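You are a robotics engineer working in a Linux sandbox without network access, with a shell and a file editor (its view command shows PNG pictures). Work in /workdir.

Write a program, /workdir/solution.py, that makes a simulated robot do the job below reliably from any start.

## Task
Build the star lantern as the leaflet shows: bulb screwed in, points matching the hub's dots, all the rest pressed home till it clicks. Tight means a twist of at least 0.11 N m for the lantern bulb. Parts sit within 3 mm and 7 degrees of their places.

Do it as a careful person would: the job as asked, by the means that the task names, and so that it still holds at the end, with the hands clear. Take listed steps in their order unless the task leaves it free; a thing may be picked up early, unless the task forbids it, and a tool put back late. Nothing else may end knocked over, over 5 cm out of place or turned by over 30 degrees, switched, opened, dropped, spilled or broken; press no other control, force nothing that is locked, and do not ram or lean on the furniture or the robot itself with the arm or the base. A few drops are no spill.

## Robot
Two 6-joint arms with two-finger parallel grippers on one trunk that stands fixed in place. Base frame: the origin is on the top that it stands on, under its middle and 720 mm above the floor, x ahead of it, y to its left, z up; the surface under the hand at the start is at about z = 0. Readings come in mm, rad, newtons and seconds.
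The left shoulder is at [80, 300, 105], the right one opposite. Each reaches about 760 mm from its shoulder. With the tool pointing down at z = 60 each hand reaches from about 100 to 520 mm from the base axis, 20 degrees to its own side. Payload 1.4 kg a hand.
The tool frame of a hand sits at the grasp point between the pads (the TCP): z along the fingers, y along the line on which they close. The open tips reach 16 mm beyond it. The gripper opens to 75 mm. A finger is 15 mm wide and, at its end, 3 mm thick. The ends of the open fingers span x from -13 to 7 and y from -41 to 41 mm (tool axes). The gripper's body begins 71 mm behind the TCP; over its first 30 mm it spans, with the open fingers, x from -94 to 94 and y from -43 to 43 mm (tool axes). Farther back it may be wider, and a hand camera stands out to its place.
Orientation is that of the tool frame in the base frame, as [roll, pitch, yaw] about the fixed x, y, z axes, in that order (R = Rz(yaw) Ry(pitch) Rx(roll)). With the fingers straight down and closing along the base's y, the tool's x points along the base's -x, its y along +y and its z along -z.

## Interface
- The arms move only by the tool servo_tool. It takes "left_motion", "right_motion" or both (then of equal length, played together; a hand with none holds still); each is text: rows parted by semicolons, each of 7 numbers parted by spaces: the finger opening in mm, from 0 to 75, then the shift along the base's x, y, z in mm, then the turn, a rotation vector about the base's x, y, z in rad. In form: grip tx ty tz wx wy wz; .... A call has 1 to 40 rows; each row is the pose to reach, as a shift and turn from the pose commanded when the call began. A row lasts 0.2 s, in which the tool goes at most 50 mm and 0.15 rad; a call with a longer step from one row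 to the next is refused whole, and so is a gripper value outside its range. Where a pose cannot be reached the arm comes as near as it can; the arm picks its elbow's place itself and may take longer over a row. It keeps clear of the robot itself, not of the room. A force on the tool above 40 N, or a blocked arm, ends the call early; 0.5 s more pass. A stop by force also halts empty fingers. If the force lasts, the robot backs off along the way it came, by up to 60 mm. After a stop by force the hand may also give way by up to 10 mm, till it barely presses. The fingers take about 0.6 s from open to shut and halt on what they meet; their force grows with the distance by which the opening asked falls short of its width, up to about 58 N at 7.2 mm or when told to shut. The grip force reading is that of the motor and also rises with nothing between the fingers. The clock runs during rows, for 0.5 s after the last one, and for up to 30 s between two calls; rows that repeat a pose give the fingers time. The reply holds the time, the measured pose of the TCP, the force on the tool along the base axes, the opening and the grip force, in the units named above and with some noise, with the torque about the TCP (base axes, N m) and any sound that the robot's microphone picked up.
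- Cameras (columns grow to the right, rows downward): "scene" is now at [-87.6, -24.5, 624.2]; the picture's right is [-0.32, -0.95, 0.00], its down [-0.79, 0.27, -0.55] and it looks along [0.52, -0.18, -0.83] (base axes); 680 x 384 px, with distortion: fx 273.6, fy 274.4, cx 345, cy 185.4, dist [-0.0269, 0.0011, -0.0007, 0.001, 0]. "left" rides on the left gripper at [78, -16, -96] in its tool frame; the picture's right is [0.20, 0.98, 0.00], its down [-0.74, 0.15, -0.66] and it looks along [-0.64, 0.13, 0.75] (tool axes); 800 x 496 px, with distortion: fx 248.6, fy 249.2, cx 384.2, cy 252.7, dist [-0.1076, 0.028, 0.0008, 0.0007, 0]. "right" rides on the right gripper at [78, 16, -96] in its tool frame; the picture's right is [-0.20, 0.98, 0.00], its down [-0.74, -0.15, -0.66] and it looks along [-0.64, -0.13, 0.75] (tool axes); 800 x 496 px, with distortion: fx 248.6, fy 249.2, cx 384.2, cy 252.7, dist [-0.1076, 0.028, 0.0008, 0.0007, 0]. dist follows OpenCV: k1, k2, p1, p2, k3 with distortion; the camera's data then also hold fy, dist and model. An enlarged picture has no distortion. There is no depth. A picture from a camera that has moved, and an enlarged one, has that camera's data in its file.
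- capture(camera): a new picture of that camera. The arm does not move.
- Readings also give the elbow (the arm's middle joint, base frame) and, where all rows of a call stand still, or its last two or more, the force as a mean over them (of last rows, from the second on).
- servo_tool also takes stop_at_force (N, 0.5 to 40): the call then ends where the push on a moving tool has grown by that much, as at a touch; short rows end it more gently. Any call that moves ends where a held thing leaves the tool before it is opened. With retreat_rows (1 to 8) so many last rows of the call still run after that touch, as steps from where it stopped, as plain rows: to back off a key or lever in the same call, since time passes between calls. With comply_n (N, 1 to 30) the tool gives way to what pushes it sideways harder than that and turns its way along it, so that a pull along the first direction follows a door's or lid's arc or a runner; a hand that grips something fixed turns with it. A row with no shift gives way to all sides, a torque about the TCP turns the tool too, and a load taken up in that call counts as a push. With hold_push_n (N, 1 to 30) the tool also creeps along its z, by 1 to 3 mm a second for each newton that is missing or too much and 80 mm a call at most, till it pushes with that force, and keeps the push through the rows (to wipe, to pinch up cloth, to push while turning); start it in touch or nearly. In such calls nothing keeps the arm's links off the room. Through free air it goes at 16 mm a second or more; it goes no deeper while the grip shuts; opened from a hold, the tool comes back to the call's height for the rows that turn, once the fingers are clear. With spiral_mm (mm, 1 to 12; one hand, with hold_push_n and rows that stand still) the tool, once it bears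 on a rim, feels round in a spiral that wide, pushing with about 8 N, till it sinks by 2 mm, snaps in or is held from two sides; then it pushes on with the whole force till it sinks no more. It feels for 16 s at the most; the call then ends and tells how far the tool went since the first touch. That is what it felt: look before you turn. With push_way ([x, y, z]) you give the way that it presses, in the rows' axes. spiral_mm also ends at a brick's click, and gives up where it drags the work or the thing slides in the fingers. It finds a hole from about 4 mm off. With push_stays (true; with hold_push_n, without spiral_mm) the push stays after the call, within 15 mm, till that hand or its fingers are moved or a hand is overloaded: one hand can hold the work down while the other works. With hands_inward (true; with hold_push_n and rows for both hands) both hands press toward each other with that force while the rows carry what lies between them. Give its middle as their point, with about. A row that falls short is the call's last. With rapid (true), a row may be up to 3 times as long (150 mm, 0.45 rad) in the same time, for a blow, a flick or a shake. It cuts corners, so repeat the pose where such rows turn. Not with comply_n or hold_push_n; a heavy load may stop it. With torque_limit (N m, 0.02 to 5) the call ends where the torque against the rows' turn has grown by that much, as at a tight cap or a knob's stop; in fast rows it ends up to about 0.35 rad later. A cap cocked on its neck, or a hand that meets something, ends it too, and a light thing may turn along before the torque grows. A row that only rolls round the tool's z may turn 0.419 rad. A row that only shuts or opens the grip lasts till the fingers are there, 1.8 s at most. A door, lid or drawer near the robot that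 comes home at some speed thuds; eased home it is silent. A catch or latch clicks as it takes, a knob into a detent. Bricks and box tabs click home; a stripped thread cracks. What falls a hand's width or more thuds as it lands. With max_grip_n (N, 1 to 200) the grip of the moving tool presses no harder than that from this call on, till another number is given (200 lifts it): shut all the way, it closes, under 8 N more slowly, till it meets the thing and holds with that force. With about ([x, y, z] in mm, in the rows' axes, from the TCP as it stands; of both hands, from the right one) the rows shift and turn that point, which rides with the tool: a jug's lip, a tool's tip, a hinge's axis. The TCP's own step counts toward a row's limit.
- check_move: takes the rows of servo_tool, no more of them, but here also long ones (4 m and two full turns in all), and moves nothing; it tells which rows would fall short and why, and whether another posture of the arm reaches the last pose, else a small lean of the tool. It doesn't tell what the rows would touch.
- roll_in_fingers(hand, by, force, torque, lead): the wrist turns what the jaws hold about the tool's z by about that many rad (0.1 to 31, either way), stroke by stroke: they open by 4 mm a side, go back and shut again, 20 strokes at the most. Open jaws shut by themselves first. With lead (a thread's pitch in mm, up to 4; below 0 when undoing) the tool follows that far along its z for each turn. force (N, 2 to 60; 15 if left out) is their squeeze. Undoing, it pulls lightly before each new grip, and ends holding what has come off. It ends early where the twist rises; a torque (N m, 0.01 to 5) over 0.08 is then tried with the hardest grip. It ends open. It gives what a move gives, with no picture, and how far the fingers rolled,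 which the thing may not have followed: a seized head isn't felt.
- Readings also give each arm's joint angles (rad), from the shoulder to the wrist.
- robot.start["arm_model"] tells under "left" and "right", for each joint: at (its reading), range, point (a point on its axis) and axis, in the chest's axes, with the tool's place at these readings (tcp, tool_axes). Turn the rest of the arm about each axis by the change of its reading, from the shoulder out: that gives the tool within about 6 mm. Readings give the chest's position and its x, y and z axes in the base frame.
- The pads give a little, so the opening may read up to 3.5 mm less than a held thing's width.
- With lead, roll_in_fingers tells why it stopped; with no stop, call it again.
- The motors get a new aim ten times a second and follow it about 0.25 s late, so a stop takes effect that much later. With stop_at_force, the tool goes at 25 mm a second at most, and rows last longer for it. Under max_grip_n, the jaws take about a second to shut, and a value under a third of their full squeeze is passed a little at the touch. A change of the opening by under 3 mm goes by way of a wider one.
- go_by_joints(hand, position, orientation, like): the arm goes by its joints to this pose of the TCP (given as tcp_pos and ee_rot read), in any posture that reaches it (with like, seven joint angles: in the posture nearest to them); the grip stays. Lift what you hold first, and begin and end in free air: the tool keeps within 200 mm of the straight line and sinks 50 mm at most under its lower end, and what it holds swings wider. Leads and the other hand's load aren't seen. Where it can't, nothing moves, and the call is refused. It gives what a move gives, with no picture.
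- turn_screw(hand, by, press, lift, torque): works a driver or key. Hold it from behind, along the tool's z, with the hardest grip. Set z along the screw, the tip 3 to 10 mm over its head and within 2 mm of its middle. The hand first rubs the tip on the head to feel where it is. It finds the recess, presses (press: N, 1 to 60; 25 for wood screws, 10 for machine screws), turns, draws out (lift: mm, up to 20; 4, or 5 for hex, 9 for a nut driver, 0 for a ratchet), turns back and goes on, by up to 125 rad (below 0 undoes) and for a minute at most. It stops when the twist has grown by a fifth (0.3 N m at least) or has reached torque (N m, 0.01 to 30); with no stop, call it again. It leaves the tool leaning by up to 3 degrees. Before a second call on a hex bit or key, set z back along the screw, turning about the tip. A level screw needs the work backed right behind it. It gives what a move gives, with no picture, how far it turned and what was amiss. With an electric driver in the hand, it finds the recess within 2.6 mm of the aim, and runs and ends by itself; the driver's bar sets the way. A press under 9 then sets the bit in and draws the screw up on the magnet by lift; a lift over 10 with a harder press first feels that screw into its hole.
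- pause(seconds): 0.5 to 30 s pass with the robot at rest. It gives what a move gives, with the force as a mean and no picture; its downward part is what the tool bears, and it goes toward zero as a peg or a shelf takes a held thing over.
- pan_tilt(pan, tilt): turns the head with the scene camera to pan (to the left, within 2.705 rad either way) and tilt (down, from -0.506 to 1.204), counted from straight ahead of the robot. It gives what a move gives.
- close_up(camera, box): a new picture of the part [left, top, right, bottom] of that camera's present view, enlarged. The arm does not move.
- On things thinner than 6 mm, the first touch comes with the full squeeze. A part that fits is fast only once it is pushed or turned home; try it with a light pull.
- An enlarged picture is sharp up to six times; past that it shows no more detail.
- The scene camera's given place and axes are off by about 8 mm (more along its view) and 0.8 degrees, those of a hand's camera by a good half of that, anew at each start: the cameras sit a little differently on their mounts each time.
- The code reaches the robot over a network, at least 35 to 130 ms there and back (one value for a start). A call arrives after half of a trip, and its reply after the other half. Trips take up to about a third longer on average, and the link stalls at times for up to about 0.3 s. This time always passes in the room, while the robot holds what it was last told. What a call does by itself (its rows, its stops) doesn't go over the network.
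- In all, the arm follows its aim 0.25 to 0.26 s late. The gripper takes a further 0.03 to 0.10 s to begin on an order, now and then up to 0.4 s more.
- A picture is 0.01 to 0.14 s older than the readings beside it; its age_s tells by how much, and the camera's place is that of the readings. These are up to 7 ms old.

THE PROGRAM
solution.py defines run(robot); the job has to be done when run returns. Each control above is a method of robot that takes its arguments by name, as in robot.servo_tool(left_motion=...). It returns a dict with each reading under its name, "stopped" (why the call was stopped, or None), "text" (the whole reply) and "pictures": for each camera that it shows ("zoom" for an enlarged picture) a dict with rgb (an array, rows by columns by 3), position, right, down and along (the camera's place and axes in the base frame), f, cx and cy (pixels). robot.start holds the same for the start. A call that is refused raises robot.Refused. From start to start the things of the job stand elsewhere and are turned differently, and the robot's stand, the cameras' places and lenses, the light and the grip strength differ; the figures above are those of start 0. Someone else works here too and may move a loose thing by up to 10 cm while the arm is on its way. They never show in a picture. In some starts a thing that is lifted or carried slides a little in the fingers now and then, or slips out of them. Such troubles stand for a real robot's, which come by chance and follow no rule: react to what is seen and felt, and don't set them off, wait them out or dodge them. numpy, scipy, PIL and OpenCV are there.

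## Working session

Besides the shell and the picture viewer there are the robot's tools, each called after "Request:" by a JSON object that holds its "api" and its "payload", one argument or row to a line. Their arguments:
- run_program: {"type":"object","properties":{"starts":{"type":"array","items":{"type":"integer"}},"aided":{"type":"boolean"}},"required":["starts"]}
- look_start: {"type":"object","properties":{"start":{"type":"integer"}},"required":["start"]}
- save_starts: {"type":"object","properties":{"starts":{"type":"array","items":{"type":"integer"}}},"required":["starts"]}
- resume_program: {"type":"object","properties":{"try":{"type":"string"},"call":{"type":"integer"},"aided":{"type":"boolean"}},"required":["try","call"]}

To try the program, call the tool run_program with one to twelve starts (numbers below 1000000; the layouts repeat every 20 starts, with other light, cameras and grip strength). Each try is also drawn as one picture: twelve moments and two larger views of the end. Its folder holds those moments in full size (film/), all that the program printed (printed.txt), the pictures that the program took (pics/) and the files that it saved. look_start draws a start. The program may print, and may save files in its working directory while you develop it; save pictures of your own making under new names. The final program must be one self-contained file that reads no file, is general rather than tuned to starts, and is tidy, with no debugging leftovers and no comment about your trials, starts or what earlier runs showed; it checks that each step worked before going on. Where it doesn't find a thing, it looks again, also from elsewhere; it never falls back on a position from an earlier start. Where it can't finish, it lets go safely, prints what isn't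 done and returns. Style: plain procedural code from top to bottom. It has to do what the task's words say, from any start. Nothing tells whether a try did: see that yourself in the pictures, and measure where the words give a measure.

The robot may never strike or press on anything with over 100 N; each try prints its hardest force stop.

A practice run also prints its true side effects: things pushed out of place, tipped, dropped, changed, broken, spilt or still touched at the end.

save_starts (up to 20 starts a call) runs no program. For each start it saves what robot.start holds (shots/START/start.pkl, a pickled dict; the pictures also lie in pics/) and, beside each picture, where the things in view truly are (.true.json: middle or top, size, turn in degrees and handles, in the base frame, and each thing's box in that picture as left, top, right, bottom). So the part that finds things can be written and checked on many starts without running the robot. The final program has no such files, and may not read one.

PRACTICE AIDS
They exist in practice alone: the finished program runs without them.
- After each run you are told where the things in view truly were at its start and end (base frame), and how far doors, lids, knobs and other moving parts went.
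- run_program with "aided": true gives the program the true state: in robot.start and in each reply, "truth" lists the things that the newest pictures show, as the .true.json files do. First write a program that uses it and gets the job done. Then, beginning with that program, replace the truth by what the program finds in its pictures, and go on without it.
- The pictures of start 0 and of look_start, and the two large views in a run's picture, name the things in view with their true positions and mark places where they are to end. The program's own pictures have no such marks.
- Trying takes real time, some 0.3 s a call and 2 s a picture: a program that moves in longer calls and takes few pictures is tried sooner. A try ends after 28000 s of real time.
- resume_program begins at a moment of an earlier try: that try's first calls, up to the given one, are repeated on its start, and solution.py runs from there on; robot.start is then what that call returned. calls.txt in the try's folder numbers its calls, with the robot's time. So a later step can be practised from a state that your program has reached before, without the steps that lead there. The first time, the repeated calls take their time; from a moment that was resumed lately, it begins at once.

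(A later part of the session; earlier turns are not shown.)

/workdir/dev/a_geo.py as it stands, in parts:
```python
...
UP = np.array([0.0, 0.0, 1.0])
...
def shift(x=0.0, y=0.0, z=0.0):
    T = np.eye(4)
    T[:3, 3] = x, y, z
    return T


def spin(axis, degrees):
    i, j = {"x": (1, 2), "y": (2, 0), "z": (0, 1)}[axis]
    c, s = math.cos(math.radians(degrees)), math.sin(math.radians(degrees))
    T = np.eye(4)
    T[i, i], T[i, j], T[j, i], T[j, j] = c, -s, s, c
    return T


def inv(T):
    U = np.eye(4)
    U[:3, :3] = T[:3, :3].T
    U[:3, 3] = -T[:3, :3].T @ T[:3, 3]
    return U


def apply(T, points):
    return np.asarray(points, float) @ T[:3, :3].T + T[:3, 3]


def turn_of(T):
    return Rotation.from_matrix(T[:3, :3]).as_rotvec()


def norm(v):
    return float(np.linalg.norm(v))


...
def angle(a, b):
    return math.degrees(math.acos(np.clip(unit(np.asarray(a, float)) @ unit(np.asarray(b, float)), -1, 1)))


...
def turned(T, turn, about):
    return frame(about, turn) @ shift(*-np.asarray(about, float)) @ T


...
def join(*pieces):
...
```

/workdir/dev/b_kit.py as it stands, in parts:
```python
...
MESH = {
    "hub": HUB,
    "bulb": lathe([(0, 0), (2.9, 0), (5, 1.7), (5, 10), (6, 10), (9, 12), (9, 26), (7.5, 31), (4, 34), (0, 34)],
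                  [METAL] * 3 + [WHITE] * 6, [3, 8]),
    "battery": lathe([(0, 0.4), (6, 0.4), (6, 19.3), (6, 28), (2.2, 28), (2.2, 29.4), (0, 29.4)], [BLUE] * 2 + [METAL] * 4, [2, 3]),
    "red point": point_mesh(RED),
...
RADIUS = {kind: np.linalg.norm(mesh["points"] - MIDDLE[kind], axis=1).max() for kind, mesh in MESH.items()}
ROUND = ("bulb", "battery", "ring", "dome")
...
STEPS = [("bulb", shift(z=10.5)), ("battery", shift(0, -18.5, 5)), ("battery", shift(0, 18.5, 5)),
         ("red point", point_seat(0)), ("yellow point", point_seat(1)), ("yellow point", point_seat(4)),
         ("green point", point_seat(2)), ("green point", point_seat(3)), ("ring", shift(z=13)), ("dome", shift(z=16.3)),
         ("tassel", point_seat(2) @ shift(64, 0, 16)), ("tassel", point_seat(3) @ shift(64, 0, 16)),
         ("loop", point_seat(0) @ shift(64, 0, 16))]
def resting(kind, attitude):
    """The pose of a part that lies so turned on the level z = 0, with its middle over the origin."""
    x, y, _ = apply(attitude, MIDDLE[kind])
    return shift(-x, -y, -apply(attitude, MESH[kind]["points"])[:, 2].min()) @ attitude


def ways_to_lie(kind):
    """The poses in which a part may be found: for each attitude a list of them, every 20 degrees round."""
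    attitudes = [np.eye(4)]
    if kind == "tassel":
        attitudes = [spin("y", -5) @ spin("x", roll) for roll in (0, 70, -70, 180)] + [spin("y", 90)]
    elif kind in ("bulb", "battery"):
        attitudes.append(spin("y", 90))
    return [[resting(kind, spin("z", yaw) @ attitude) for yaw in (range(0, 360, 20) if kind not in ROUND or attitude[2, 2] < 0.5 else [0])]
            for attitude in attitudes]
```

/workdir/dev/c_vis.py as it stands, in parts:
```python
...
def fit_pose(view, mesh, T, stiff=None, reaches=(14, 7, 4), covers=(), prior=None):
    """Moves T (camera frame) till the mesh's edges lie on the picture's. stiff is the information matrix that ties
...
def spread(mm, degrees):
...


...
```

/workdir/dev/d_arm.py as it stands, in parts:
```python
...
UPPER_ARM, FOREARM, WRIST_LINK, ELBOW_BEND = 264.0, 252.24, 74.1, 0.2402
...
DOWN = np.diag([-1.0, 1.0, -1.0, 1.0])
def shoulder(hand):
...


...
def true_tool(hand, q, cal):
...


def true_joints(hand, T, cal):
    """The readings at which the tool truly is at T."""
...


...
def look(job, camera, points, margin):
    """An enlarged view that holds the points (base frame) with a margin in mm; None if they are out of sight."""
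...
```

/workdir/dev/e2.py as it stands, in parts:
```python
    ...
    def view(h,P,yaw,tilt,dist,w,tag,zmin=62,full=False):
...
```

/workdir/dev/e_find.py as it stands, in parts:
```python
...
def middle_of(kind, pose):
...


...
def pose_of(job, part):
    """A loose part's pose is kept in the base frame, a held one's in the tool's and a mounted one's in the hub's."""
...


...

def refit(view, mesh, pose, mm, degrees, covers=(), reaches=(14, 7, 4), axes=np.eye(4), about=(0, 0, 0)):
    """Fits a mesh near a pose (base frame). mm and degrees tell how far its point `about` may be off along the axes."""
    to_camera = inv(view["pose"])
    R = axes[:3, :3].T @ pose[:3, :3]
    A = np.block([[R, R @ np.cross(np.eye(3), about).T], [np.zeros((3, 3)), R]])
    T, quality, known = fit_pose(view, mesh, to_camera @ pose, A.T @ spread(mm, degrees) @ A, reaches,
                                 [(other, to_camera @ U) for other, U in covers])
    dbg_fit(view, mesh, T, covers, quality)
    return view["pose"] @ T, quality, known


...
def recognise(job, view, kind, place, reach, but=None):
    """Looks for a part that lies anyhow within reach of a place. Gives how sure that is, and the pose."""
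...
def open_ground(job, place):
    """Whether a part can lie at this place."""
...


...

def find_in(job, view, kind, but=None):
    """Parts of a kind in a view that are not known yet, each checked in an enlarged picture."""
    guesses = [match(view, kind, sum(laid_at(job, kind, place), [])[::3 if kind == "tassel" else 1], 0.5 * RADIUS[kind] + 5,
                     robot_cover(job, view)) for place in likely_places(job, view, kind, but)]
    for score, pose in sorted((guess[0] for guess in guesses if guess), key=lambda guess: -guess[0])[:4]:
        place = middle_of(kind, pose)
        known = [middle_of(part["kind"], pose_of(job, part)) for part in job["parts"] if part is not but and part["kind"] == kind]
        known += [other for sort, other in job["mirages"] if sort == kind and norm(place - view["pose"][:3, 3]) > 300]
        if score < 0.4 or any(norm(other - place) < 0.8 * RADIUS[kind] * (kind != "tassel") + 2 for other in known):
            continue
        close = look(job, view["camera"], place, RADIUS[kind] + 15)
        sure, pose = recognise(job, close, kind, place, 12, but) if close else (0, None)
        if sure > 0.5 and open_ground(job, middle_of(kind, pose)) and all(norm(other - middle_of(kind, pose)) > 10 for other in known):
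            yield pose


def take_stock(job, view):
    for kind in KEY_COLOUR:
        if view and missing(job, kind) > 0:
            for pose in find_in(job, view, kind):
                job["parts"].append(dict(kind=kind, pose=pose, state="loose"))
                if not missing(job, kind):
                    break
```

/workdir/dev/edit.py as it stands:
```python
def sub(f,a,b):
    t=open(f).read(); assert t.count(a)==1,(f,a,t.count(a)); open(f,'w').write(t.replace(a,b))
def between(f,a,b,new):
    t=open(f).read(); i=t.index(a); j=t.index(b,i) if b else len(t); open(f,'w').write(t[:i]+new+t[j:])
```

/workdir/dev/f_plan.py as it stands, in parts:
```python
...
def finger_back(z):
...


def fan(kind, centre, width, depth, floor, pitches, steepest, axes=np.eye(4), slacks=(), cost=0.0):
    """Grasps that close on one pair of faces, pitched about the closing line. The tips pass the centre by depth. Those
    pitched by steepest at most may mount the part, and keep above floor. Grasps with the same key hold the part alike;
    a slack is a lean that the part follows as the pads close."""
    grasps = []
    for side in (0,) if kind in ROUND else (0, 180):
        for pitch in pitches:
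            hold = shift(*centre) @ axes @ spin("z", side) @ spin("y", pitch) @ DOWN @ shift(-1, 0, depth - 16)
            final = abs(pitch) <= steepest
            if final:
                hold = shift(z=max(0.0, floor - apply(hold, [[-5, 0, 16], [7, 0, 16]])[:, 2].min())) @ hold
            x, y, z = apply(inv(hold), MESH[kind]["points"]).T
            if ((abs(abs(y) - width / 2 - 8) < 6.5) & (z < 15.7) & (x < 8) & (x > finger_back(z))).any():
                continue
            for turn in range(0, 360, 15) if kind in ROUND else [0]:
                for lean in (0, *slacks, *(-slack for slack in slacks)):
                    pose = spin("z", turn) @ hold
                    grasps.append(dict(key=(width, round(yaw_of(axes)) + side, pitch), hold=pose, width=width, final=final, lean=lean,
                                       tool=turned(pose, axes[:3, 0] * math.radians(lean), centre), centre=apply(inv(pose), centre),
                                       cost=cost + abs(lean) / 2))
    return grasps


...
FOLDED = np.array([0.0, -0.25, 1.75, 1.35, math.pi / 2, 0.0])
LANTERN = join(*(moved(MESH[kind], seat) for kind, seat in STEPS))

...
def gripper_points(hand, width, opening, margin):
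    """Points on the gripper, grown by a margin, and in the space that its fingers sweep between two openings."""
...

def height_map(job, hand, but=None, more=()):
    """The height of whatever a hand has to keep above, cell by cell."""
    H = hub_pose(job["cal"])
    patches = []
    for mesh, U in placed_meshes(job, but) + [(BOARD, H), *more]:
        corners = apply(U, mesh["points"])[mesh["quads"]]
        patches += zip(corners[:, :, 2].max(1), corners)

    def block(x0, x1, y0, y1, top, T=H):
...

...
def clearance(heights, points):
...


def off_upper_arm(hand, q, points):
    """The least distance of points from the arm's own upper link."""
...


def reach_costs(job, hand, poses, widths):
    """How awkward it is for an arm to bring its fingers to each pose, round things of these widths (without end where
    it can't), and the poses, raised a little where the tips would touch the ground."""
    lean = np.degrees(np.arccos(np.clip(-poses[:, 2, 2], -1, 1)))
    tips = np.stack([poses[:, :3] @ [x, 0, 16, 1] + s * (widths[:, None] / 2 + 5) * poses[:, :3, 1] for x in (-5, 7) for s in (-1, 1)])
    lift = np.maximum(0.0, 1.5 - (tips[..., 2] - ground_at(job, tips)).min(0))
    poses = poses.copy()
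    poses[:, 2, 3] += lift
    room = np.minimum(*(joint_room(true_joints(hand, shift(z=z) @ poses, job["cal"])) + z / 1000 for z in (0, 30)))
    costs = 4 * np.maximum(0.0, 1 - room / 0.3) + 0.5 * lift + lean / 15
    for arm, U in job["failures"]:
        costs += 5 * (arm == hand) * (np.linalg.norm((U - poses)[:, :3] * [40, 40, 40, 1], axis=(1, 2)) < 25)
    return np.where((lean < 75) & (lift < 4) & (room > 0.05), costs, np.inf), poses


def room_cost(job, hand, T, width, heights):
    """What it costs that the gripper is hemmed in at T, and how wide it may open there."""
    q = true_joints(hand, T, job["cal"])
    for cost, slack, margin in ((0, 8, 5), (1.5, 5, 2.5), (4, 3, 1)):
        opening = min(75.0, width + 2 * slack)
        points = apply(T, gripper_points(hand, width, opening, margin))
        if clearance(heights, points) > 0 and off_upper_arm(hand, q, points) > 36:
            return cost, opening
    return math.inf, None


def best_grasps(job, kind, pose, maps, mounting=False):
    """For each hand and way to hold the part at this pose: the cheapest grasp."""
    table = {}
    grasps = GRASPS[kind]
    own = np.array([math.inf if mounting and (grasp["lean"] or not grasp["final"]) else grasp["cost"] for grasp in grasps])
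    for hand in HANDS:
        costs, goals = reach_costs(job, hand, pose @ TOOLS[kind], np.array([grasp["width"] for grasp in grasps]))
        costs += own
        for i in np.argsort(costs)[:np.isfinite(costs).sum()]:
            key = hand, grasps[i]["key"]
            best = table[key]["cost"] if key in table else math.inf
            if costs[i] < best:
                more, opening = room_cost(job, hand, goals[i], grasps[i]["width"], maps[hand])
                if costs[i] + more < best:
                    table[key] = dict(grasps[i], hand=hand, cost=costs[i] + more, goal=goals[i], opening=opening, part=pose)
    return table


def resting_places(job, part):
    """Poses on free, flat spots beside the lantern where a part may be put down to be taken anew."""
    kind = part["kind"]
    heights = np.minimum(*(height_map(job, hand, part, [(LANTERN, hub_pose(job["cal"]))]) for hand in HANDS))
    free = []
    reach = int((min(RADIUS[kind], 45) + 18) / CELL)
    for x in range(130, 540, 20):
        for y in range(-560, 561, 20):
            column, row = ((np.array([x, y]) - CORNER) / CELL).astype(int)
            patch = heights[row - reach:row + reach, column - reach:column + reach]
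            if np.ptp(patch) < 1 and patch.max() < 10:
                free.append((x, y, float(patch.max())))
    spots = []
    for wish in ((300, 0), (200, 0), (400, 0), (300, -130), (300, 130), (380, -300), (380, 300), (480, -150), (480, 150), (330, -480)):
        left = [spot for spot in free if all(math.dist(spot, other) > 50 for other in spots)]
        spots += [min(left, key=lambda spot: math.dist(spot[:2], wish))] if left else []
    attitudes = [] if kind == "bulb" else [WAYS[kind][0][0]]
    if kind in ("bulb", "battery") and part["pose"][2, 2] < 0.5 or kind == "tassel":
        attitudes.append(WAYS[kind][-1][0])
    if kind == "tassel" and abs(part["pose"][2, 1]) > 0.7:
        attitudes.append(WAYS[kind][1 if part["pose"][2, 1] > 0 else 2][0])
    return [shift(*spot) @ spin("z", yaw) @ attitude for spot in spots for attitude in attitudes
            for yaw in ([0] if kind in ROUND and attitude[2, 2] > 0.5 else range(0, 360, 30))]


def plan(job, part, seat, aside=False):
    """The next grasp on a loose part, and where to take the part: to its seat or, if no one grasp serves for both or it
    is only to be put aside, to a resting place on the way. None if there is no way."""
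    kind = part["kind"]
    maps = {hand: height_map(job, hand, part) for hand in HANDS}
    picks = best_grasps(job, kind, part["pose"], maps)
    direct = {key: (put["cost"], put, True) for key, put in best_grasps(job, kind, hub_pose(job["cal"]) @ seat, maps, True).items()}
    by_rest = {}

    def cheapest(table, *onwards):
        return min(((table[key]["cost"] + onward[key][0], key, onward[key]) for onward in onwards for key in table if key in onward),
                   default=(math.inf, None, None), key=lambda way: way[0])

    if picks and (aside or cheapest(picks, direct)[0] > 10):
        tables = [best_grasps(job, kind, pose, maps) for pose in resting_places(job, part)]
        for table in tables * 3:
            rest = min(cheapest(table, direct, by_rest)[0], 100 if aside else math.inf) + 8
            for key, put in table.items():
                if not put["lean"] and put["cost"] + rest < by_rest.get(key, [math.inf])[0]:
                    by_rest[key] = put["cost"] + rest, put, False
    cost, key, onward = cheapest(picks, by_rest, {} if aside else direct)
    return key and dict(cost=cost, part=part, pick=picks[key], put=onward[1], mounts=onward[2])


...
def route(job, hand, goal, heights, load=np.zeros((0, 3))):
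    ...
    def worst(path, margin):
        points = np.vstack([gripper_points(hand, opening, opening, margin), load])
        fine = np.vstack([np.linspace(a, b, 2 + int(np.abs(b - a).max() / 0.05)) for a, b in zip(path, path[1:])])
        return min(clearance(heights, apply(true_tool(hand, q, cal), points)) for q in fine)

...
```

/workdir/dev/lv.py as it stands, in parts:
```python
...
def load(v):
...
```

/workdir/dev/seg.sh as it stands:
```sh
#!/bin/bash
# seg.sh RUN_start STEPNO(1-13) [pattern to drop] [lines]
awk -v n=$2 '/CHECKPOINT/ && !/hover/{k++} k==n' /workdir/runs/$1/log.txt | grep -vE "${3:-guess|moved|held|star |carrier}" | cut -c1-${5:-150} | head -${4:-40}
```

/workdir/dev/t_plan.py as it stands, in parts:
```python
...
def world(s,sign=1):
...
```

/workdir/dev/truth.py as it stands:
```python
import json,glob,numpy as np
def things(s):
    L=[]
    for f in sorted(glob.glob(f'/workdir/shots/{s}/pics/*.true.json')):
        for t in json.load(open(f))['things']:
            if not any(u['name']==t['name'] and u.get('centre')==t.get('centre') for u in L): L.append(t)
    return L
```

View /workdir/pics/a.png

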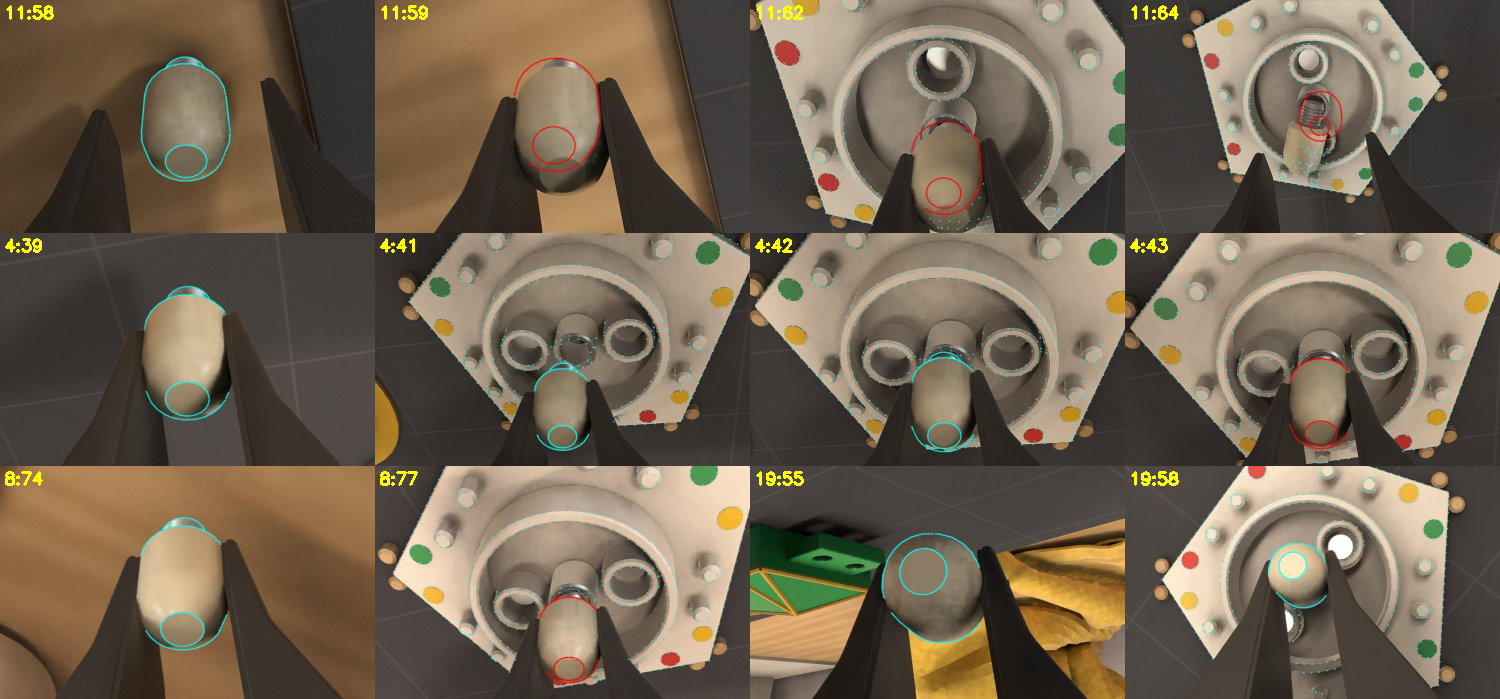

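```bash
cd /workdir/dev; for a in "016_start0 12" "016_start7 11" "016_start11 11" ; do echo "=== $a"; ./seg.sh $a 'guess|moved|star |carrier|TEXT' 34 140; done
```

```text
=== 016_start0 12
[1063 1450s p417] CHECKPOINT tassel real 2763
[1063 1450s p417] PLAN tassel right (9.2, 180, -180) 0 20.3 False [ 127. -157.    8.] [0.1 0.9 0.3]
[1065 1458s p418] seen from above tassel [-16.1  -1.    1.9] [-2.2 -5.3 -0.5] 1.0296775274039343 0
[1069 1462s p419] approach 21 quality 0.54 off [-1.  -1.3  2.5]
[1073 1464s p420] approach 0 quality 0.52 off [-2.3  0.7  1.5]
[1077 1467s p421] approach 0 quality 0.42 off [-2.7  1.6  2.1]
[1081 1470s p422] approach 0 quality 0.56 off [-2.1  0.2 -1. ]
[1082 1472s p422] gripped tassel 9.7 32.5
[1084 1473s p423] held tassel 0.63 [-1.9 -0.7  0.6] [0.6 1.5 1.6]
[1086 1476s p424] held tassel 0.53 [-0.  0. -0.] [-0. -0.  0.]
[1092 1483s p425] PLAN tassel right (13.7, 90, 18) 0 8.1 True [ 278. -169.   25.] [0. 0. 1.]
[1094 1489s p426] seen from above tassel [-1.7  2.  -0.4] [-1.5 -3.2  0.9] 2.7208464525909055 1.5
[1097 1492s p427] approach 19 quality 0.46 off [-3.8 -0.9  2. ]
[1101 1495s p428] approach 0 quality 0.33 off [1.6 1.6 4.7]
[1105 1498s p429] approach 0 quality 0.40 off [1.6 1.8 3.5]
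[1109 1503s p429] PLAN tassel right (13.7, 90, 27) 0 7.3 True [ 278. -169.   25.] [0. 0. 1.]
[1111 1504s p430] seen from above tassel [10.4  1.8 -4.1] [18.4 10.5  3.2] 7.876915239610041 1.5
[1111 1504s p430] PLAN tassel right (13.7, 270, -27) 0 13.4 True [ 278. -169.   25.] [0. 0. 1.]
[1114 1518s p431] seen from above tassel [-6.5 -9.4 -0.4] [-3.4  0.6  0.9] 2.684893591958558 1.5
[1118 1522s p432] approach 20 quality 0.72 off [-2.1 -1.2 -0.6]
[1122 1524s p433] approach 0 quality 0.66 off [-4.5 -3.7  4.8]
[1124 1527s p433] PLAN tassel right (13.7, 270, -27) 0 18.3 True [ 278. -169.   25.] [0. 0. 1.]
[1126 1533s p434] seen from above tassel [-1.1  1.2  0.8] [-0.8 -0.7 -0.2] 7.725856426474038 1.5
[1129 1535s p435] approach 21 quality 0.71 off [ 0.8  0.3 -0.1]
[1133 1538s p436] approach 0 quality 0.66 off [-3.4 -0.6  5.1]
[1135 1541s p436] PLAN tassel right (13.7, 270, -54) 0 21.4 False [305.  95.  20.] [0.1 0.  1. ]
[1137 1548s p437] seen from above tassel [6.5 2.6 2.5] [-2.3 -2.8 -0.5] 0.9054544650953767 0
[1140 1550s p438] approach 21 quality 0.73 off [-0.4 -1.2 -1.4]
[1144 1553s p439] approach 0 quality 0.74 off [-0.7 -0.8  0.8]
[1145 1556s p439] gripped tassel 13.3 28.2
[1147 1557s p440] held tassel 0.69 [-0.  -0.7 -0.2] [-0.2  0.4 -0.7]
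[1149 1561s p441] held tassel 0.55 [ 0.  0. -0.] [ 0.  0. -0.]
[1156 1570s p442] PLAN tassel left (13.7, 180, -36) 0 19.0 False [ 165. -165.   11.] [0.1 0.  1. ]
[1159 1584s p443] seen from above tassel [-5.2 -5.7 -4. ] [-2.4  1.6 -2.4] inf 0
=== 016_start7 11
[977 1161s p471] CHECKPOINT tassel real 2298
[977 1161s p471] PLAN tassel right (13.7, 90, -45) 0 18.9 False [ 145. -155.   11.] [0.1 0.  1. ]
[979 1173s p472] seen from above tassel [-2.8  5.1  0.2] [-0.9 -5.5 -0.4] 1.2315118495026494 0
[983 1176s p473] approach 17 quality 0.74 off [-0.7  1.3  0.9]
[986 1178s p474] approach 0 quality 0.68 off [-0.9  1.2  1.6]
[990 1181s p475] approach 0 quality 0.70 off [-1.1  1.2  1.2]
[991 1182s p475] gripped tassel 13.4 30.1
[993 1184s p476] held tassel 0.67 [0.5 0.1 1.1] [-0.  -2.   0.3]
[996 1190s p477] held tassel 0.36 [ 0. -0. -0.] [-0.  0. -0.]
[1002 1197s p478] PLAN tassel right (13.7, 0, 12) 24 22.0 True [299. -37.  25.] [0. 0. 1.]
[1007 1212s p481] seen from above tassel [ 279.3 -188.5    9. ] [  -1.3    2.  -161.1] inf 0
[1007 1212s p481] NO PLAN tassel [(array([ 393., -340.,   18.]), array([ 0.12, -0.92,  0.38])), (array([ 381., -328.,   16.]), array([ 0.11,
[1011 1218s p483] NO PLAN tassel [(array([ 389., -345.,   18.]), array([ 0.11, -0.86,  0.5 ])), (array([ 389., -343.,   18.]), array([ 0.09,
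[1015 1222s p485] NO PLAN tassel [(array([ 388., -345.,   17.]), array([ 0.1 , -0.9 ,  0.42])), (array([ 389., -344.,   18.]), array([ 0.11,
[1015 1222s p485] STEP tassel False 61s
=== 016_start11 11
[670 752s p318] CHECKPOINT tassel real 1445
[670 752s p318] PLAN tassel right (13.7, 180, -36) 0 15.0 True [287. -34.  25.] [0. 0. 1.]
[671 759s p318] no way right [-1.18724213  0.69081915  1.40977568  1.21608611  0.46959384 -0.49529196] False
[671 759s p318] PLAN tassel right (13.7, 90, -45) 0 19.3 False [ 125. -155.   11.] [0.1 0.  1. ]
[672 764s p318] no way right [-0.96350089  0.77544933  1.08592815  1.47722653  1.37020649  0.98983873] False
[672 764s p318] PLAN tassel right (13.7, 180, -36) 0 20.0 True [287. -34.  25.] [0. 0. 1.]
[673 770s p318] no way right [-1.18724213  0.69081915  1.40977568  1.21608611  0.46959384 -0.49529196] False
[673 770s p318] PLAN tassel right (13.7, 180, -24) 24 20.2 True [287. -34.  25.] [0. 0. 1.]
[674 775s p318] PLAN tassel right (13.7, 270, 45) 0 20.6 False [ 381. -360.   20.] [0.1 0.  1. ]
[675 782s p318] PLAN tassel right (13.7, 90, -45) 0 24.3 False [ 125. -155.   11.] [0.1 0.  1. ]
[677 793s p318] PLAN tassel right (9.2, 180, -12) 0 24.5 False [ 127. -123.    8.] [ 0.1 -0.9  0.3]
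[679 801s p319] seen from above tassel [ 5.  -0.7  0.6] [-1.2 -1.7  0.5] 1.9830988747900018 1.5
[682 803s p320] approach 20 quality 0.67 off [-0.7 -0.5 -2.3]
[684 806s p320] PLAN tassel right (13.7, 180, -36) 0 25.1 True [287. -34.  25.] [0. 0. 1.]
[685 813s p320] no way right [-1.182641    0.71549588  1.39259842  1.22210422  0.42773776 -0.51699149] False
[685 813s p320] PLAN tassel right (13.7, 180, -24) 24 25.4 True [287. -34.  25.] [0. 0. 1.]
[686 818s p320] PLAN tassel right (13.7, 270, 45) 0 26.0 False [ 381. -360.   20.] [0.1 0.  1. ]
[687 826s p320] no way right [-0.7826103   0.59300608  1.19556157  1.50380734  1.29104139 -1.98542953] False
[687 826s p320] PLAN tassel right (13.7, 90, -45) 0 29.3 False [ 125. -155.   11.] [0.1 0.  1. ]
[690 836s p321] seen from above tassel [-6.7  4.8 -3.6] [ 1.5  0.5 -0.1] 13.97276999779673 0
[692 838s p321] PLAN tassel right (13.7, 270, 45) 0 31.2 False [ 381. -360.   20.] [0.1 0.  1. ]
[695 849s p322] seen from above tassel [2.3 2.1 0.5] [ 2.4 -0.7  0.6] inf 0
[695 849s p322] PLAN tassel right (9.2, 180, -12) 0 31.7 False [ 127. -123.    8.] [ 0.1 -0.9  0.3]
[697 857s p323] seen from above tassel [ 3.2 -9.4  1.7] [ 0.3 -2.1 -1. ] 6.555632279035301 1.5
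[700 859s p324] approach 21 quality 0.68 off [2.5 0.3 2. ]
[702 862s p324] PLAN tassel right (9.2, 180, -12) -24 33.4 False [ 127. -123.    8.] [ 0.1 -0.9  0.3]
[704 867s p325] seen from above tassel [-0.4  3.4 -0.4] [-4.6  0.5  1. ] 5.448377720959115 0
[706 869s p326] approach 22 quality 0.59 off [-1.1  0.6 -1.2]
[710 871s p327] approach 0 quality 0.60 off [ 0.1 -0.7  0.4]
[711 873s p327] gripped tassel 9.5 27.2
[713 874s p328] held tassel 0.72 [ 2.1 -0.6  1.3] [-0.4 -2.1 -0.5]
[716 881s p329] held tassel 0.70 [-0.  0.  0.] [-0. -0.  0.]
[722 888s p330] STEP tassel False 136s
```

```bash
cd /workdir; python3 - <<'E'
import json,glob
for s in range(20):
    f=glob.glob('shots/%d/**/*scene*.true.json'%s,recursive=True)
    T=json.load(open(f[0]))
    T=T if isinstance(T,list) else T.get('things',T)
    hub=[t for t in T if 'hub' in t['name']]
    print(s,'hub',hub[0]['centre'][:2] if hub else None,[(t['name'][:4],[round(v) for v in t['centre']],round(t.get('yaw',0)),t.get('tilt')) for t in T if t['name'] in('tassel','hanging loop')])
E
```

```text
0 hub [377.0, -100.0] [('tass', [179, -253, 9], 22, 11), ('tass', [263, -297, 18], 13, 81), ('hang', [276, -430, 30], -90, 0)]
1 hub [377.0, -200.0] [('tass', [197, -233, 9], -148, 66), ('tass', [265, -234, 18], -15, 81), ('hang', [276, -530, 30], -90, 0)]
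2 hub [327.0, 150.0] [('tass', [310, -43, 18], 90, 63), ('tass', [136, -218, 9], -62, 66), ('hang', [226, -180, 30], -90, 0)]
3 hub [377.0, -200.0] [('tass', [359, -335, 18], 80, 63), ('tass', [190, -537, 9], -127, 81), ('hang', [276, -530, 30], -90, 0)]
4 hub [327.0, -50.0] [('tass', [327, -492, 9], -14, 11), ('tass', [145, -279, 9], 175, 11), ('hang', [226, -380, 30], -90, 0)]
5 hub None [('tass', [278, -163, 18], -11, 63), ('tass', [170, -389, 9], -116, 11), ('hang', [276, -530, 30], -90, 0)]
6 hub [377.0, -200.0] [('tass', [500, -211, 18], 21, 63), ('tass', [207, -283, 10], 105, 5), ('hang', [276, -530, 30], -90, 0)]
7 hub [377.0, -100.0] [('tass', [192, -205, 9], 157, 63), ('tass', [387, -334, 18], 137, 63), ('hang', [276, -430, 30], -90, 0)]
8 hub [277.0, -200.0] [('tass', [123, -447, 18], -27, 11), ('tass', [177, -344, 18], 130, 63), ('hang', [176, -530, 30], -90, 0)]
9 hub [377.0, -200.0] [('tass', [205, -408, 10], 105, 5), ('tass', [427, -619, 9], -48, 11), ('hang', [276, -530, 30], -90, 0)]
10 hub [277.0, -100.0] [('tass', [93, -472, 12], -60, 16), ('tass', [160, -316, 18], 85, 63), ('hang', [176, -430, 30], -90, 0)]
11 hub [377.0, -100.0] [('tass', [195, -236, 12], -155, 178), ('tass', [262, -57, 18], 32, 63), ('hang', [276, -430, 30], -90, 0)]
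12 hub [377.0, -200.0] [('tass', [382, -404, 18], 83, 81), ('tass', [176, -331, 9], -140, 63), ('hang', [276, -530, 30], -90, 0)]
13 hub [377.0, -100.0] [('tass', [414, -529, 9], 2, 11), ('tass', [494, -225, 18], 121, 63), ('hang', [276, -430, 30], -90, 0)]
14 hub [327.0, 150.0] [('tass', [118, 121, 9], -23, 79), ('tass', [109, -28, 9], -60, 11), ('hang', [226, -180, 30], -90, 0)]
15 hub [377.0, -100.0] [('tass', [225, -202, 17], 91, 7), ('tass', [351, -524, 9], 29, 28), ('hang', [276, -430, 30], -90, 0)]
16 hub [377.0, -100.0] [('tass', [182, -48, 9], 149, 28), ('tass', [404, -515, 12], -2, 19), ('hang', [276, -430, 30], -90, 0)]
17 hub [377.0, -200.0] [('tass', [186, -478, 9], -173, 11), ('tass', [329, -507, 18], 19, 63), ('hang', [276, -530, 30], -90, 0)]
18 hub [327.0, -250.0] [('tass', [200, -302, 18], -67, 81), ('tass', [134, -473, 9], -83, 11), ('hang', [226, -580, 30], -90, 0)]
19 hub [277.0, -200.0] [('tass', [97, -577, 9], 178, 11), ('tass', [63, -513, 9], -77, 11), ('hang', [176, -530, 30], -90, 0)]
```

```bash
cd /workdir/dev; mkdir -p old2; cp [a-h]*_*.py hooks.py old2/; python3 - <<'E'
from edit import *
# ---- finding
sub('e_find.py','''def refit(view, mesh, pose, mm, degrees, covers=(), reaches=(14, 7, 4), axes=np.eye(4), about=(0, 0, 0)):
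    """Fits a mesh near a pose (base frame). mm and degrees tell how far its point `about` may be off along the axes."""
    to_camera = inv(view["pose"])
    R = axes[:3, :3].T @ pose[:3, :3]
    A = np.block([[R, R @ np.cross(np.eye(3), about).T], [np.zeros((3, 3)), R]])
    T, quality, known = fit_pose(view, mesh, to_camera @ pose, A.T @ spread(mm, degrees) @ A, reaches,
                                 [(other, to_camera @ U) for other, U in covers])''',
'''def refit(view, mesh, pose, mm, degrees, covers=(), reaches=(14, 7, 4), axes=np.eye(4), about=(0, 0, 0), prior=None):
    """Fits a mesh, beginning at a pose (base frame). mm and degrees tell how far its point `about` may be off that pose,
    or off the prior, along the axes."""
    to_camera = inv(view["pose"])
    prior = pose if prior is None else prior
    R = axes[:3, :3].T @ prior[:3, :3]
    A = np.block([[R, R @ np.cross(np.eye(3), about).T], [np.zeros((3, 3)), R]])
    T, quality, known = fit_pose(view, mesh, to_camera @ pose, A.T @ spread(mm, degrees) @ A, reaches,
                                 [(other, to_camera @ U) for other, U in covers], to_camera @ prior)''')
sub('e_find.py','''def find_in(job, view, kind, but=None):''','''def doubles(job, kind, place, but=None):
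    """The known parts of a kind that lie so near a place that a part seen there is taken to be one of them."""
    return [part for part in job["parts"] if part is not but and part["kind"] == kind and part["state"] != "held" and
            norm(middle_of(kind, pose_of(job, part)) - place) < np.clip(0.8 * RADIUS[kind], 22, 35)]


def find_in(job, view, kind, but=None):''')
between('e_find.py','''        known = [middle_of(part["kind"], pose_of(job, part))''','''def take_stock''','''        mirage = any(sort == kind and norm(other - place) < 15 for sort, other in job["mirages"])
        if score < 0.4 or doubles(job, kind, place, but) or (mirage and norm(place - view["pose"][:3, 3]) > 300):
            continue
        close = look(job, view["camera"], place, RADIUS[kind] + 15)
        sure, pose = recognise(job, close, kind, place, 12, but) if close else (0, None)
        if sure > 0.5 and open_ground(job, middle_of(kind, pose)) and not doubles(job, kind, middle_of(kind, pose), but):
            yield pose


''')
# ---- grasps
between('f_plan.py','def fan(','TOOLS = ','''def fan(kind, centre, width, depth, floor, pitches, steepest, axes=np.eye(4), leans=(), cost=0.0, slack=8, aside=0.0, axis=None):
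    """Grasps that close on one pair of faces, or across a round axis, pitched about the closing line. The tips pass the
    centre by depth. Those pitched by steepest at most may mount the part, and keep above floor. Grasps with the same
    key hold the part alike; the part follows a lean, and the shift aside, as the pads close. They open by slack a side."""
    grasps = []
    for side in (0,) if kind in ROUND else (0, 180):
        for pitch in pitches:
            hold = shift(*centre) @ axes @ spin("z", side) @ spin("y", pitch) @ DOWN @ shift(-1, 0, depth - 16)
            final = abs(pitch) <= steepest
            if final:
                hold = shift(z=max(0.0, floor - apply(hold, [[-5, 0, 16], [7, 0, 16]])[:, 2].min())) @ hold
            x, y, z = apply(inv(hold), MESH[kind]["points"]).T
            if ((abs(y) - width / 2 > 1.5) & (abs(y) - width / 2 < slack + 6) & (z < 15.7) & (x < 8) & (x > finger_back(z))).any():
                continue
            for turn in range(0, 360, 15) if kind in ROUND else [0]:
                for lean in (0, *leans, *(-lean for lean in leans)):
                    pose = spin("z", turn) @ hold
                    grasps.append(dict(key=(width, round(math.degrees(turn_of(axes).sum())), side, pitch), hold=pose, width=width,
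                                       final=final, lean=lean, slack=slack, axis=UP if kind in ROUND else axis,
                                       tool=shift(aside) @ turned(pose, axes[:3, 0] * math.radians(lean), centre),
                                       centre=apply(inv(pose), centre), cost=cost + (lean / 8) ** 2))
    return grasps


def eye_grasps(kind, pitches, cost):
    """Grasps on the square eye with one finger over its stem. Their pitch rolls the part about its length."""
    return [grasp for pitch in pitches
            for grasp in fan(kind, (0, 0, 5), 13.7, 0.7 - abs(pitch) / 28, 0, [pitch], 36, spin("z", 90), cost=cost, slack=5, aside=-2)]


def skirt_grasps():
    """Grasps round the tassel's skirt, which serve to move and to roll it."""
    return [grasp for roll in range(-165, 181, 15)
            for grasp in fan("tassel", (48, 0, -4.3), 22.4, 3.5, 0, (0, -25, 25, -50, 50), -1, spin("x", roll), axis=np.eye(3)[0])]


GRASPS = {kind: fan(kind, (5.5, 0, 10), 54, 4.5, 5.5, (0, -12, 12, -24, 24, -33, 33, -40, 40), 25, leans=(6, 12))
          for kind in ("red point", "yellow point", "green point")}
GRASPS["bulb"] = fan("bulb", (0, 0, 21), 18, 5, 14, (0, -15, 15, -30, 30, -50, 50, -90, 90, -70, 70), 50)
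GRASPS["battery"] = fan("battery", (0, 0, 22), 12, 4, 16, (0, -15, 15, -30, 30, -50, 50, -90, 90, -70, 70), 50)
GRASPS["ring"] = fan("ring", (0, 0, 13), 71.2, 6, 6, (0, -15, 15, -30, 30), 30)
GRASPS["dome"] = fan("dome", (0, 0, 51.5), 17.4, 4.5, 47, (0, -15, 15, -30, 30), 30)
GRASPS["loop"] = (fan("loop", (0, 0, 6.5), 13.7, 2.5, 3.8, (0, -15, 15, -30, 30), 30, leans=(8,)) +
                  eye_grasps("loop", (0, -15, 15, -30, 30), 12))
GRASPS["tassel"] = (fan("tassel", (0, 0, 6.5), 13.7, 2.5, 3.4, range(-36, 37, 12), 36, leans=(8, 16)) +
                    eye_grasps("tassel", range(-54, 55, 9), 3) + skirt_grasps())
''')
sub('f_plan.py','''def height_map(job''','''def arm_points(hand, q):
    """Points round the elbow, the forearm and the wrist."""
    bends = np.array([q[1], q[1] + q[2] - ELBOW_BEND, q[1] + q[2] + q[3]])
    links = np.array([UPPER_ARM, FOREARM, WRIST_LINK])
    elbow, forearm_end, wrist = np.c_[20 + np.cumsum(links * np.sin(bends)), np.zeros(3), np.cumsum(links * np.cos(bends))]
    chain = np.array([elbow, (elbow + forearm_end) / 2, forearm_end, wrist])
    return apply(shift(*shoulder(hand)) @ spin("z", math.degrees(q[0])), (chain[:, None] + GIRTH).reshape(-1, 3))


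def height_map(job''')
sub('f_plan.py','''LANTERN = join(''','''GIRTH = np.array([[58 * math.cos(a), 58 * math.sin(a), 0] for a in np.arange(8) * math.pi / 4] + [[0, 0, -58]])
LANTERN = join(''')
sub('f_plan.py','''    costs = 4 * np.maximum(0.0, 1 - room / 0.3) + 0.5 * lift + lean / 15''','''    costs = 4 * np.maximum(0.0, 1 - room / 0.3) + 4 * np.maximum(0.0, 1 - room / 0.12) + 0.5 * lift ** 2 + lean / 30 + (lean / 30) ** 2''')
between('f_plan.py','def room_cost','def best_grasps','''def room_cost(job, hand, T, grasp, heights):
    """What it costs that the gripper is hemmed in at T, and how wide it may open there."""
    q = true_joints(hand, T, job["cal"])
    if clearance(heights, arm_points(hand, q)) > 0:
        for cost, slack, margin in ((0, 8, 5), (1.5, 5, 2.5), (4, 3, 1)):
            opening = min(75.0, grasp["width"] + 2 * min(slack, grasp["slack"]))
            points = apply(T, gripper_points(hand, grasp["width"], opening, margin))
            if clearance(heights, points) > 0 and off_upper_arm(hand, q, points) > 36:
                return cost, opening
    return math.inf, None


''')
sub('f_plan.py','room_cost(job, hand, goals[i], grasps[i]["width"], maps[hand])','room_cost(job, hand, goals[i], grasps[i], maps[hand])')
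sub('f_plan.py','''    for x in range(130, 540, 20):
        for y in range(-560, 561, 20):''','''    for x in range(170, 540, 20):
        for y in range(-500, 501, 20):''')
between('f_plan.py','''    attitudes = [] if kind == "bulb"''','''def plan(''','''    attitudes = [] if kind == "bulb" else [np.eye(4)]
    if kind in ("bulb", "battery") and part["pose"][2, 2] < 0.5:
        attitudes.append(spin("y", 90))
    if kind == "tassel":
        roll = math.degrees(math.atan2(part["pose"][2, 1], part["pose"][2, 2]))
        attitudes = [spin("y", -5) @ spin("x", math.copysign(step, roll)) for step in (0, 28, 63, 125) if step < abs(roll) + 10]
    return [shift(*spot) @ spin("z", yaw) @ resting(kind, attitude) for spot in spots for attitude in attitudes
            for yaw in ([0] if kind in ROUND and attitude[2, 2] > 0.5 else range(0, 360, 30))]


''')
sub('f_plan.py','''        return min(clearance(heights, apply(true_tool(hand, q, cal), points)) for q in fine)''',
'''        return min(clearance(heights, np.vstack([apply(true_tool(hand, q, cal), points), arm_points(hand, q)])) for q in fine)''')
sub('b_kit.py','for roll in (0, 70, -70, 180)]','for roll in (0, 70, -70, 180)]')
E
cat t_plan.py
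```

```text
import time,builtins,sys,pickle
from f_plan import *
from truth import things
NAME={'red star point':'red point','yellow star point':'yellow point','green star point':'green point','lantern bulb':'bulb','short battery':'battery','locking ring':'ring','lantern dome':'dome','tassel':'tassel','hanging loop':'loop'}
def world(s,sign=1):
    L=things(s%20); b=np.array([t for t in L if t['name']=='hanging loop'][0]['centre'])+[109,330,0]
    cal=np.zeros(41); cal[HUB_PLACE]=b[0]-2,b[1],0
    if s>=20:
        rng=np.random.default_rng(s); sign=rng.choice([-1,1])
        for h in HANDS: cal[OFFSET[h]]=np.radians(rng.normal(size=6)*[1,1.3,1.3,2,2,2])
    job=dict(cal=cal,parts=[],hub_found=True,failures=[],left={},right={})
    for t in L:
        if t['name'] in NAME:
            k=NAME[t['name']]; tilt=t['tilt']; A=spin('z',t['yaw']+90)
            if k=='tassel': A=A@spin('y',-5)@spin('x',sign*tilt*(tilt>8))
            elif tilt>60: A=A@spin('y',90)
            c=t['centre']; T=shift(c[0],c[1],0)@resting(k,A); T=shift(z=-height_over_ground(job,k,T))@T
            job['parts'].append(dict(kind=k,pose=T,state='loose',truth=t))
    for h in HANDS: job[h]['parking']=choose_parking(job,h)
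    return job
def say(pl): return '%s%.0f%s'%(pl['pick']['hand'][0],pl['cost'],'' if pl['mounts'] else '*')
if __name__=='__main__':
  for s in map(int,sys.argv[1:]):
    job=world(s); t=time.time(); out=[]
    for kind,seat in STEPS:
        for p in job['parts']:
            if p['state']=='loose' and in_the_way(job,p,kind,seat):
                pl=plan(job,p,dict(STEPS)[p['kind']],True); out.append('ASIDE:%s:%s'%(p['kind'][:3],pl and say(pl)))
                if pl: p['pose']=pl['put']['part']@pl['put']['hold']@inv(pl['pick']['hold'])
        c=[p for p in job['parts'] if p['kind']==kind and p['state']=='loose']
        if not c: out.append(kind[:3]+':?'); continue
        P=[(plan(job,p,seat),p) for p in c]; pl,p=min(P,key=lambda x:x[0]['cost'] if x[0] else 1e9)
        out.append('%s:%s'%(kind[:3],say(pl)+(str(pl['pick']['key'][1:]).replace(' ','') if kind=='tassel' else '') if pl else 'NONE'+str((p['truth']['centre'],p['truth']['yaw'],p['truth']['tilt']))))
        p.update(state='mounted',pose=seat)
    print(s,job['cal'][38:40],' '.join(out),'%.0fs'%(time.time()-t),flush=True)
```

```bash
cd /workdir/dev; cat > t_tas.py <<'E'
from t_plan import *
for s in map(int,sys.argv[1:]):
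    job=world(s); t=time.time(); out=[]
    for kind,seat in STEPS:
        c=[p for p in job['parts'] if p['kind']==kind and p['state']=='loose']
        if not c: continue
        if kind in('tassel','loop'):
            P=[(plan(job,p,seat),p) for p in c]; pl,p=min(P,key=lambda x:x[0]['cost'] if x[0] else 1e9)
            o='%s[%d]'%(kind[:1],p['truth']['tilt'])
            for k in range(5):
                if not pl: o+=' NONE'; break
                g=pl['pick']; o+=' %s%.0f%s%s/%d'%(g['hand'][0],pl['cost'],{13.7:'',22.4:'B'}[g['width']],str(g['key'][1::2]).replace(' ',''),angle(g['goal'][:3,2],-UP))
                if pl['mounts']: break
                p['pose']=pl['put']['part']@pl['put']['hold']@inv(pl['pick']['hold']); o+='>%d,%d'%tuple(p['pose'][:2,3]); pl=plan(job,p,seat)
            out.append(o)
        else: p=c[0]
        p.update(state='mounted',pose=seat)
    print(s,' | '.join(out),'%.0fs'%(time.time()-t),flush=True)
E
python3 -c "
from f_plan import *
print({k:len(v) for k,v in GRASPS.items()})"; (python3 t_tas.py 0 1 2 3 4 5 6 7 8 9 > /tmp/a.txt &  python3 t_tas.py 10 11 12 13 14 15 16 17 18 19 > /tmp/b.txt; wait); cat /tmp/a.txt /tmp/b.txt
```

```text
{'red point': 90, 'yellow point': 90, 'green point': 90, 'bulb': 264, 'battery': 264, 'ring': 120, 'dome': 120, 'loop': 32, 'tassel': 320}
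0 t[11] r1(0,0)/12 | t[81] r19B(-75,0)/7>140,-3 r10(90,27)/36 | l[0] r1(0,-15)/15 14s
1 t[66] r16B(-45,0)/21>156,-26 r2(0,0)/28 | t[81] r20B(-75,0)/7>140,-3 r11(90,18)/45 | l[0] r1(0,-15)/15 18s
2 t[63] l11(0,-12)/54 | t[66] r22(0,12)/57>315,-14 l0(0,0)/5 | l[0] l4(0,-15)/16 15s
3 t[63] r16B(-45,0)/18>183,26 r3(0,-12)/20 | t[81] r20B(-75,0)/7>140,-3 r11(90,18)/45 | l[0] r1(0,-15)/15 20s
4 t[11] r1(0,0)/5 | t[11] r6(0,0)/7 | l[0] r4(0,-15)/16 0s
5 t[63] r19(90,-54)/10>363,-466 r2(0,0)/28 | t[11] r8(90,9)/20 | l[0] r1(0,-15)/15 7s
6 t[5] r0(0,0)/5 | t[63] NONE | l[0] r1(0,-15)/15 0s
7 t[63] r10(90,-27)/36 | t[63] r10(90,27)/36 | l[0] r1(0,-15)/15 16s
8 t[11] r1(0,0)/12 | t[63] r13(90,27)/36 | l[0] r0(0,0)/0 9s
9 t[5] r0(0,0)/5 | t[11] r5(0,0)/7 | l[0] r1(0,-15)/15 0s
10 t[16] r1(0,0)/9 | t[63] r17(0,-12)/54 | l[0] r1(0,0)/0 9s
11 t[63] r17B(-45,0)/18>156,-26 r2(0,0)/28 | t[178] r40B(-150,25)/33>356,48 l28B(-75,0)/50>146,-17 r10(90,27)/36 | l[0] r1(0,-15)/15 26s
12 t[63] r19B(-60,0)/5>158,-26 r10(90,-27)/36 | t[81] r20B(-75,0)/7>140,-3 r11(90,18)/45 | l[0] r1(0,-15)/15 27s
13 t[11] r3(0,-12)/7 | t[63] r11(90,27)/36 | l[0] r1(0,-15)/15 11s
14 t[11] r9B(0,0)/12>304,-54 l1(0,0)/5 | t[79] r19(90,-54)/25>359,-38 l2(0,0)/28 | l[0] l4(0,-15)/16 12s
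15 t[7] r0(0,0)/5 | t[28] r4(0,-24)/32 | l[0] r1(0,-15)/15 0s
16 t[28] r2(0,-12)/28 | t[19] r5(0,-24)/21 | l[0] r1(0,-15)/15 0s
17 t[11] r1(0,0)/12 | t[63] r17(0,-36)/53 | l[0] r1(0,-15)/15 10s
18 t[11] r1(0,0)/12 | t[81] r20(90,-54)/27>314,-63 r2(0,-12)/28 | l[0] r1(0,0)/0 10s
19 t[11] r1(0,0)/12 | t[11] r7(90,0)/12 | l[0] r0(0,0)/0 0s
```

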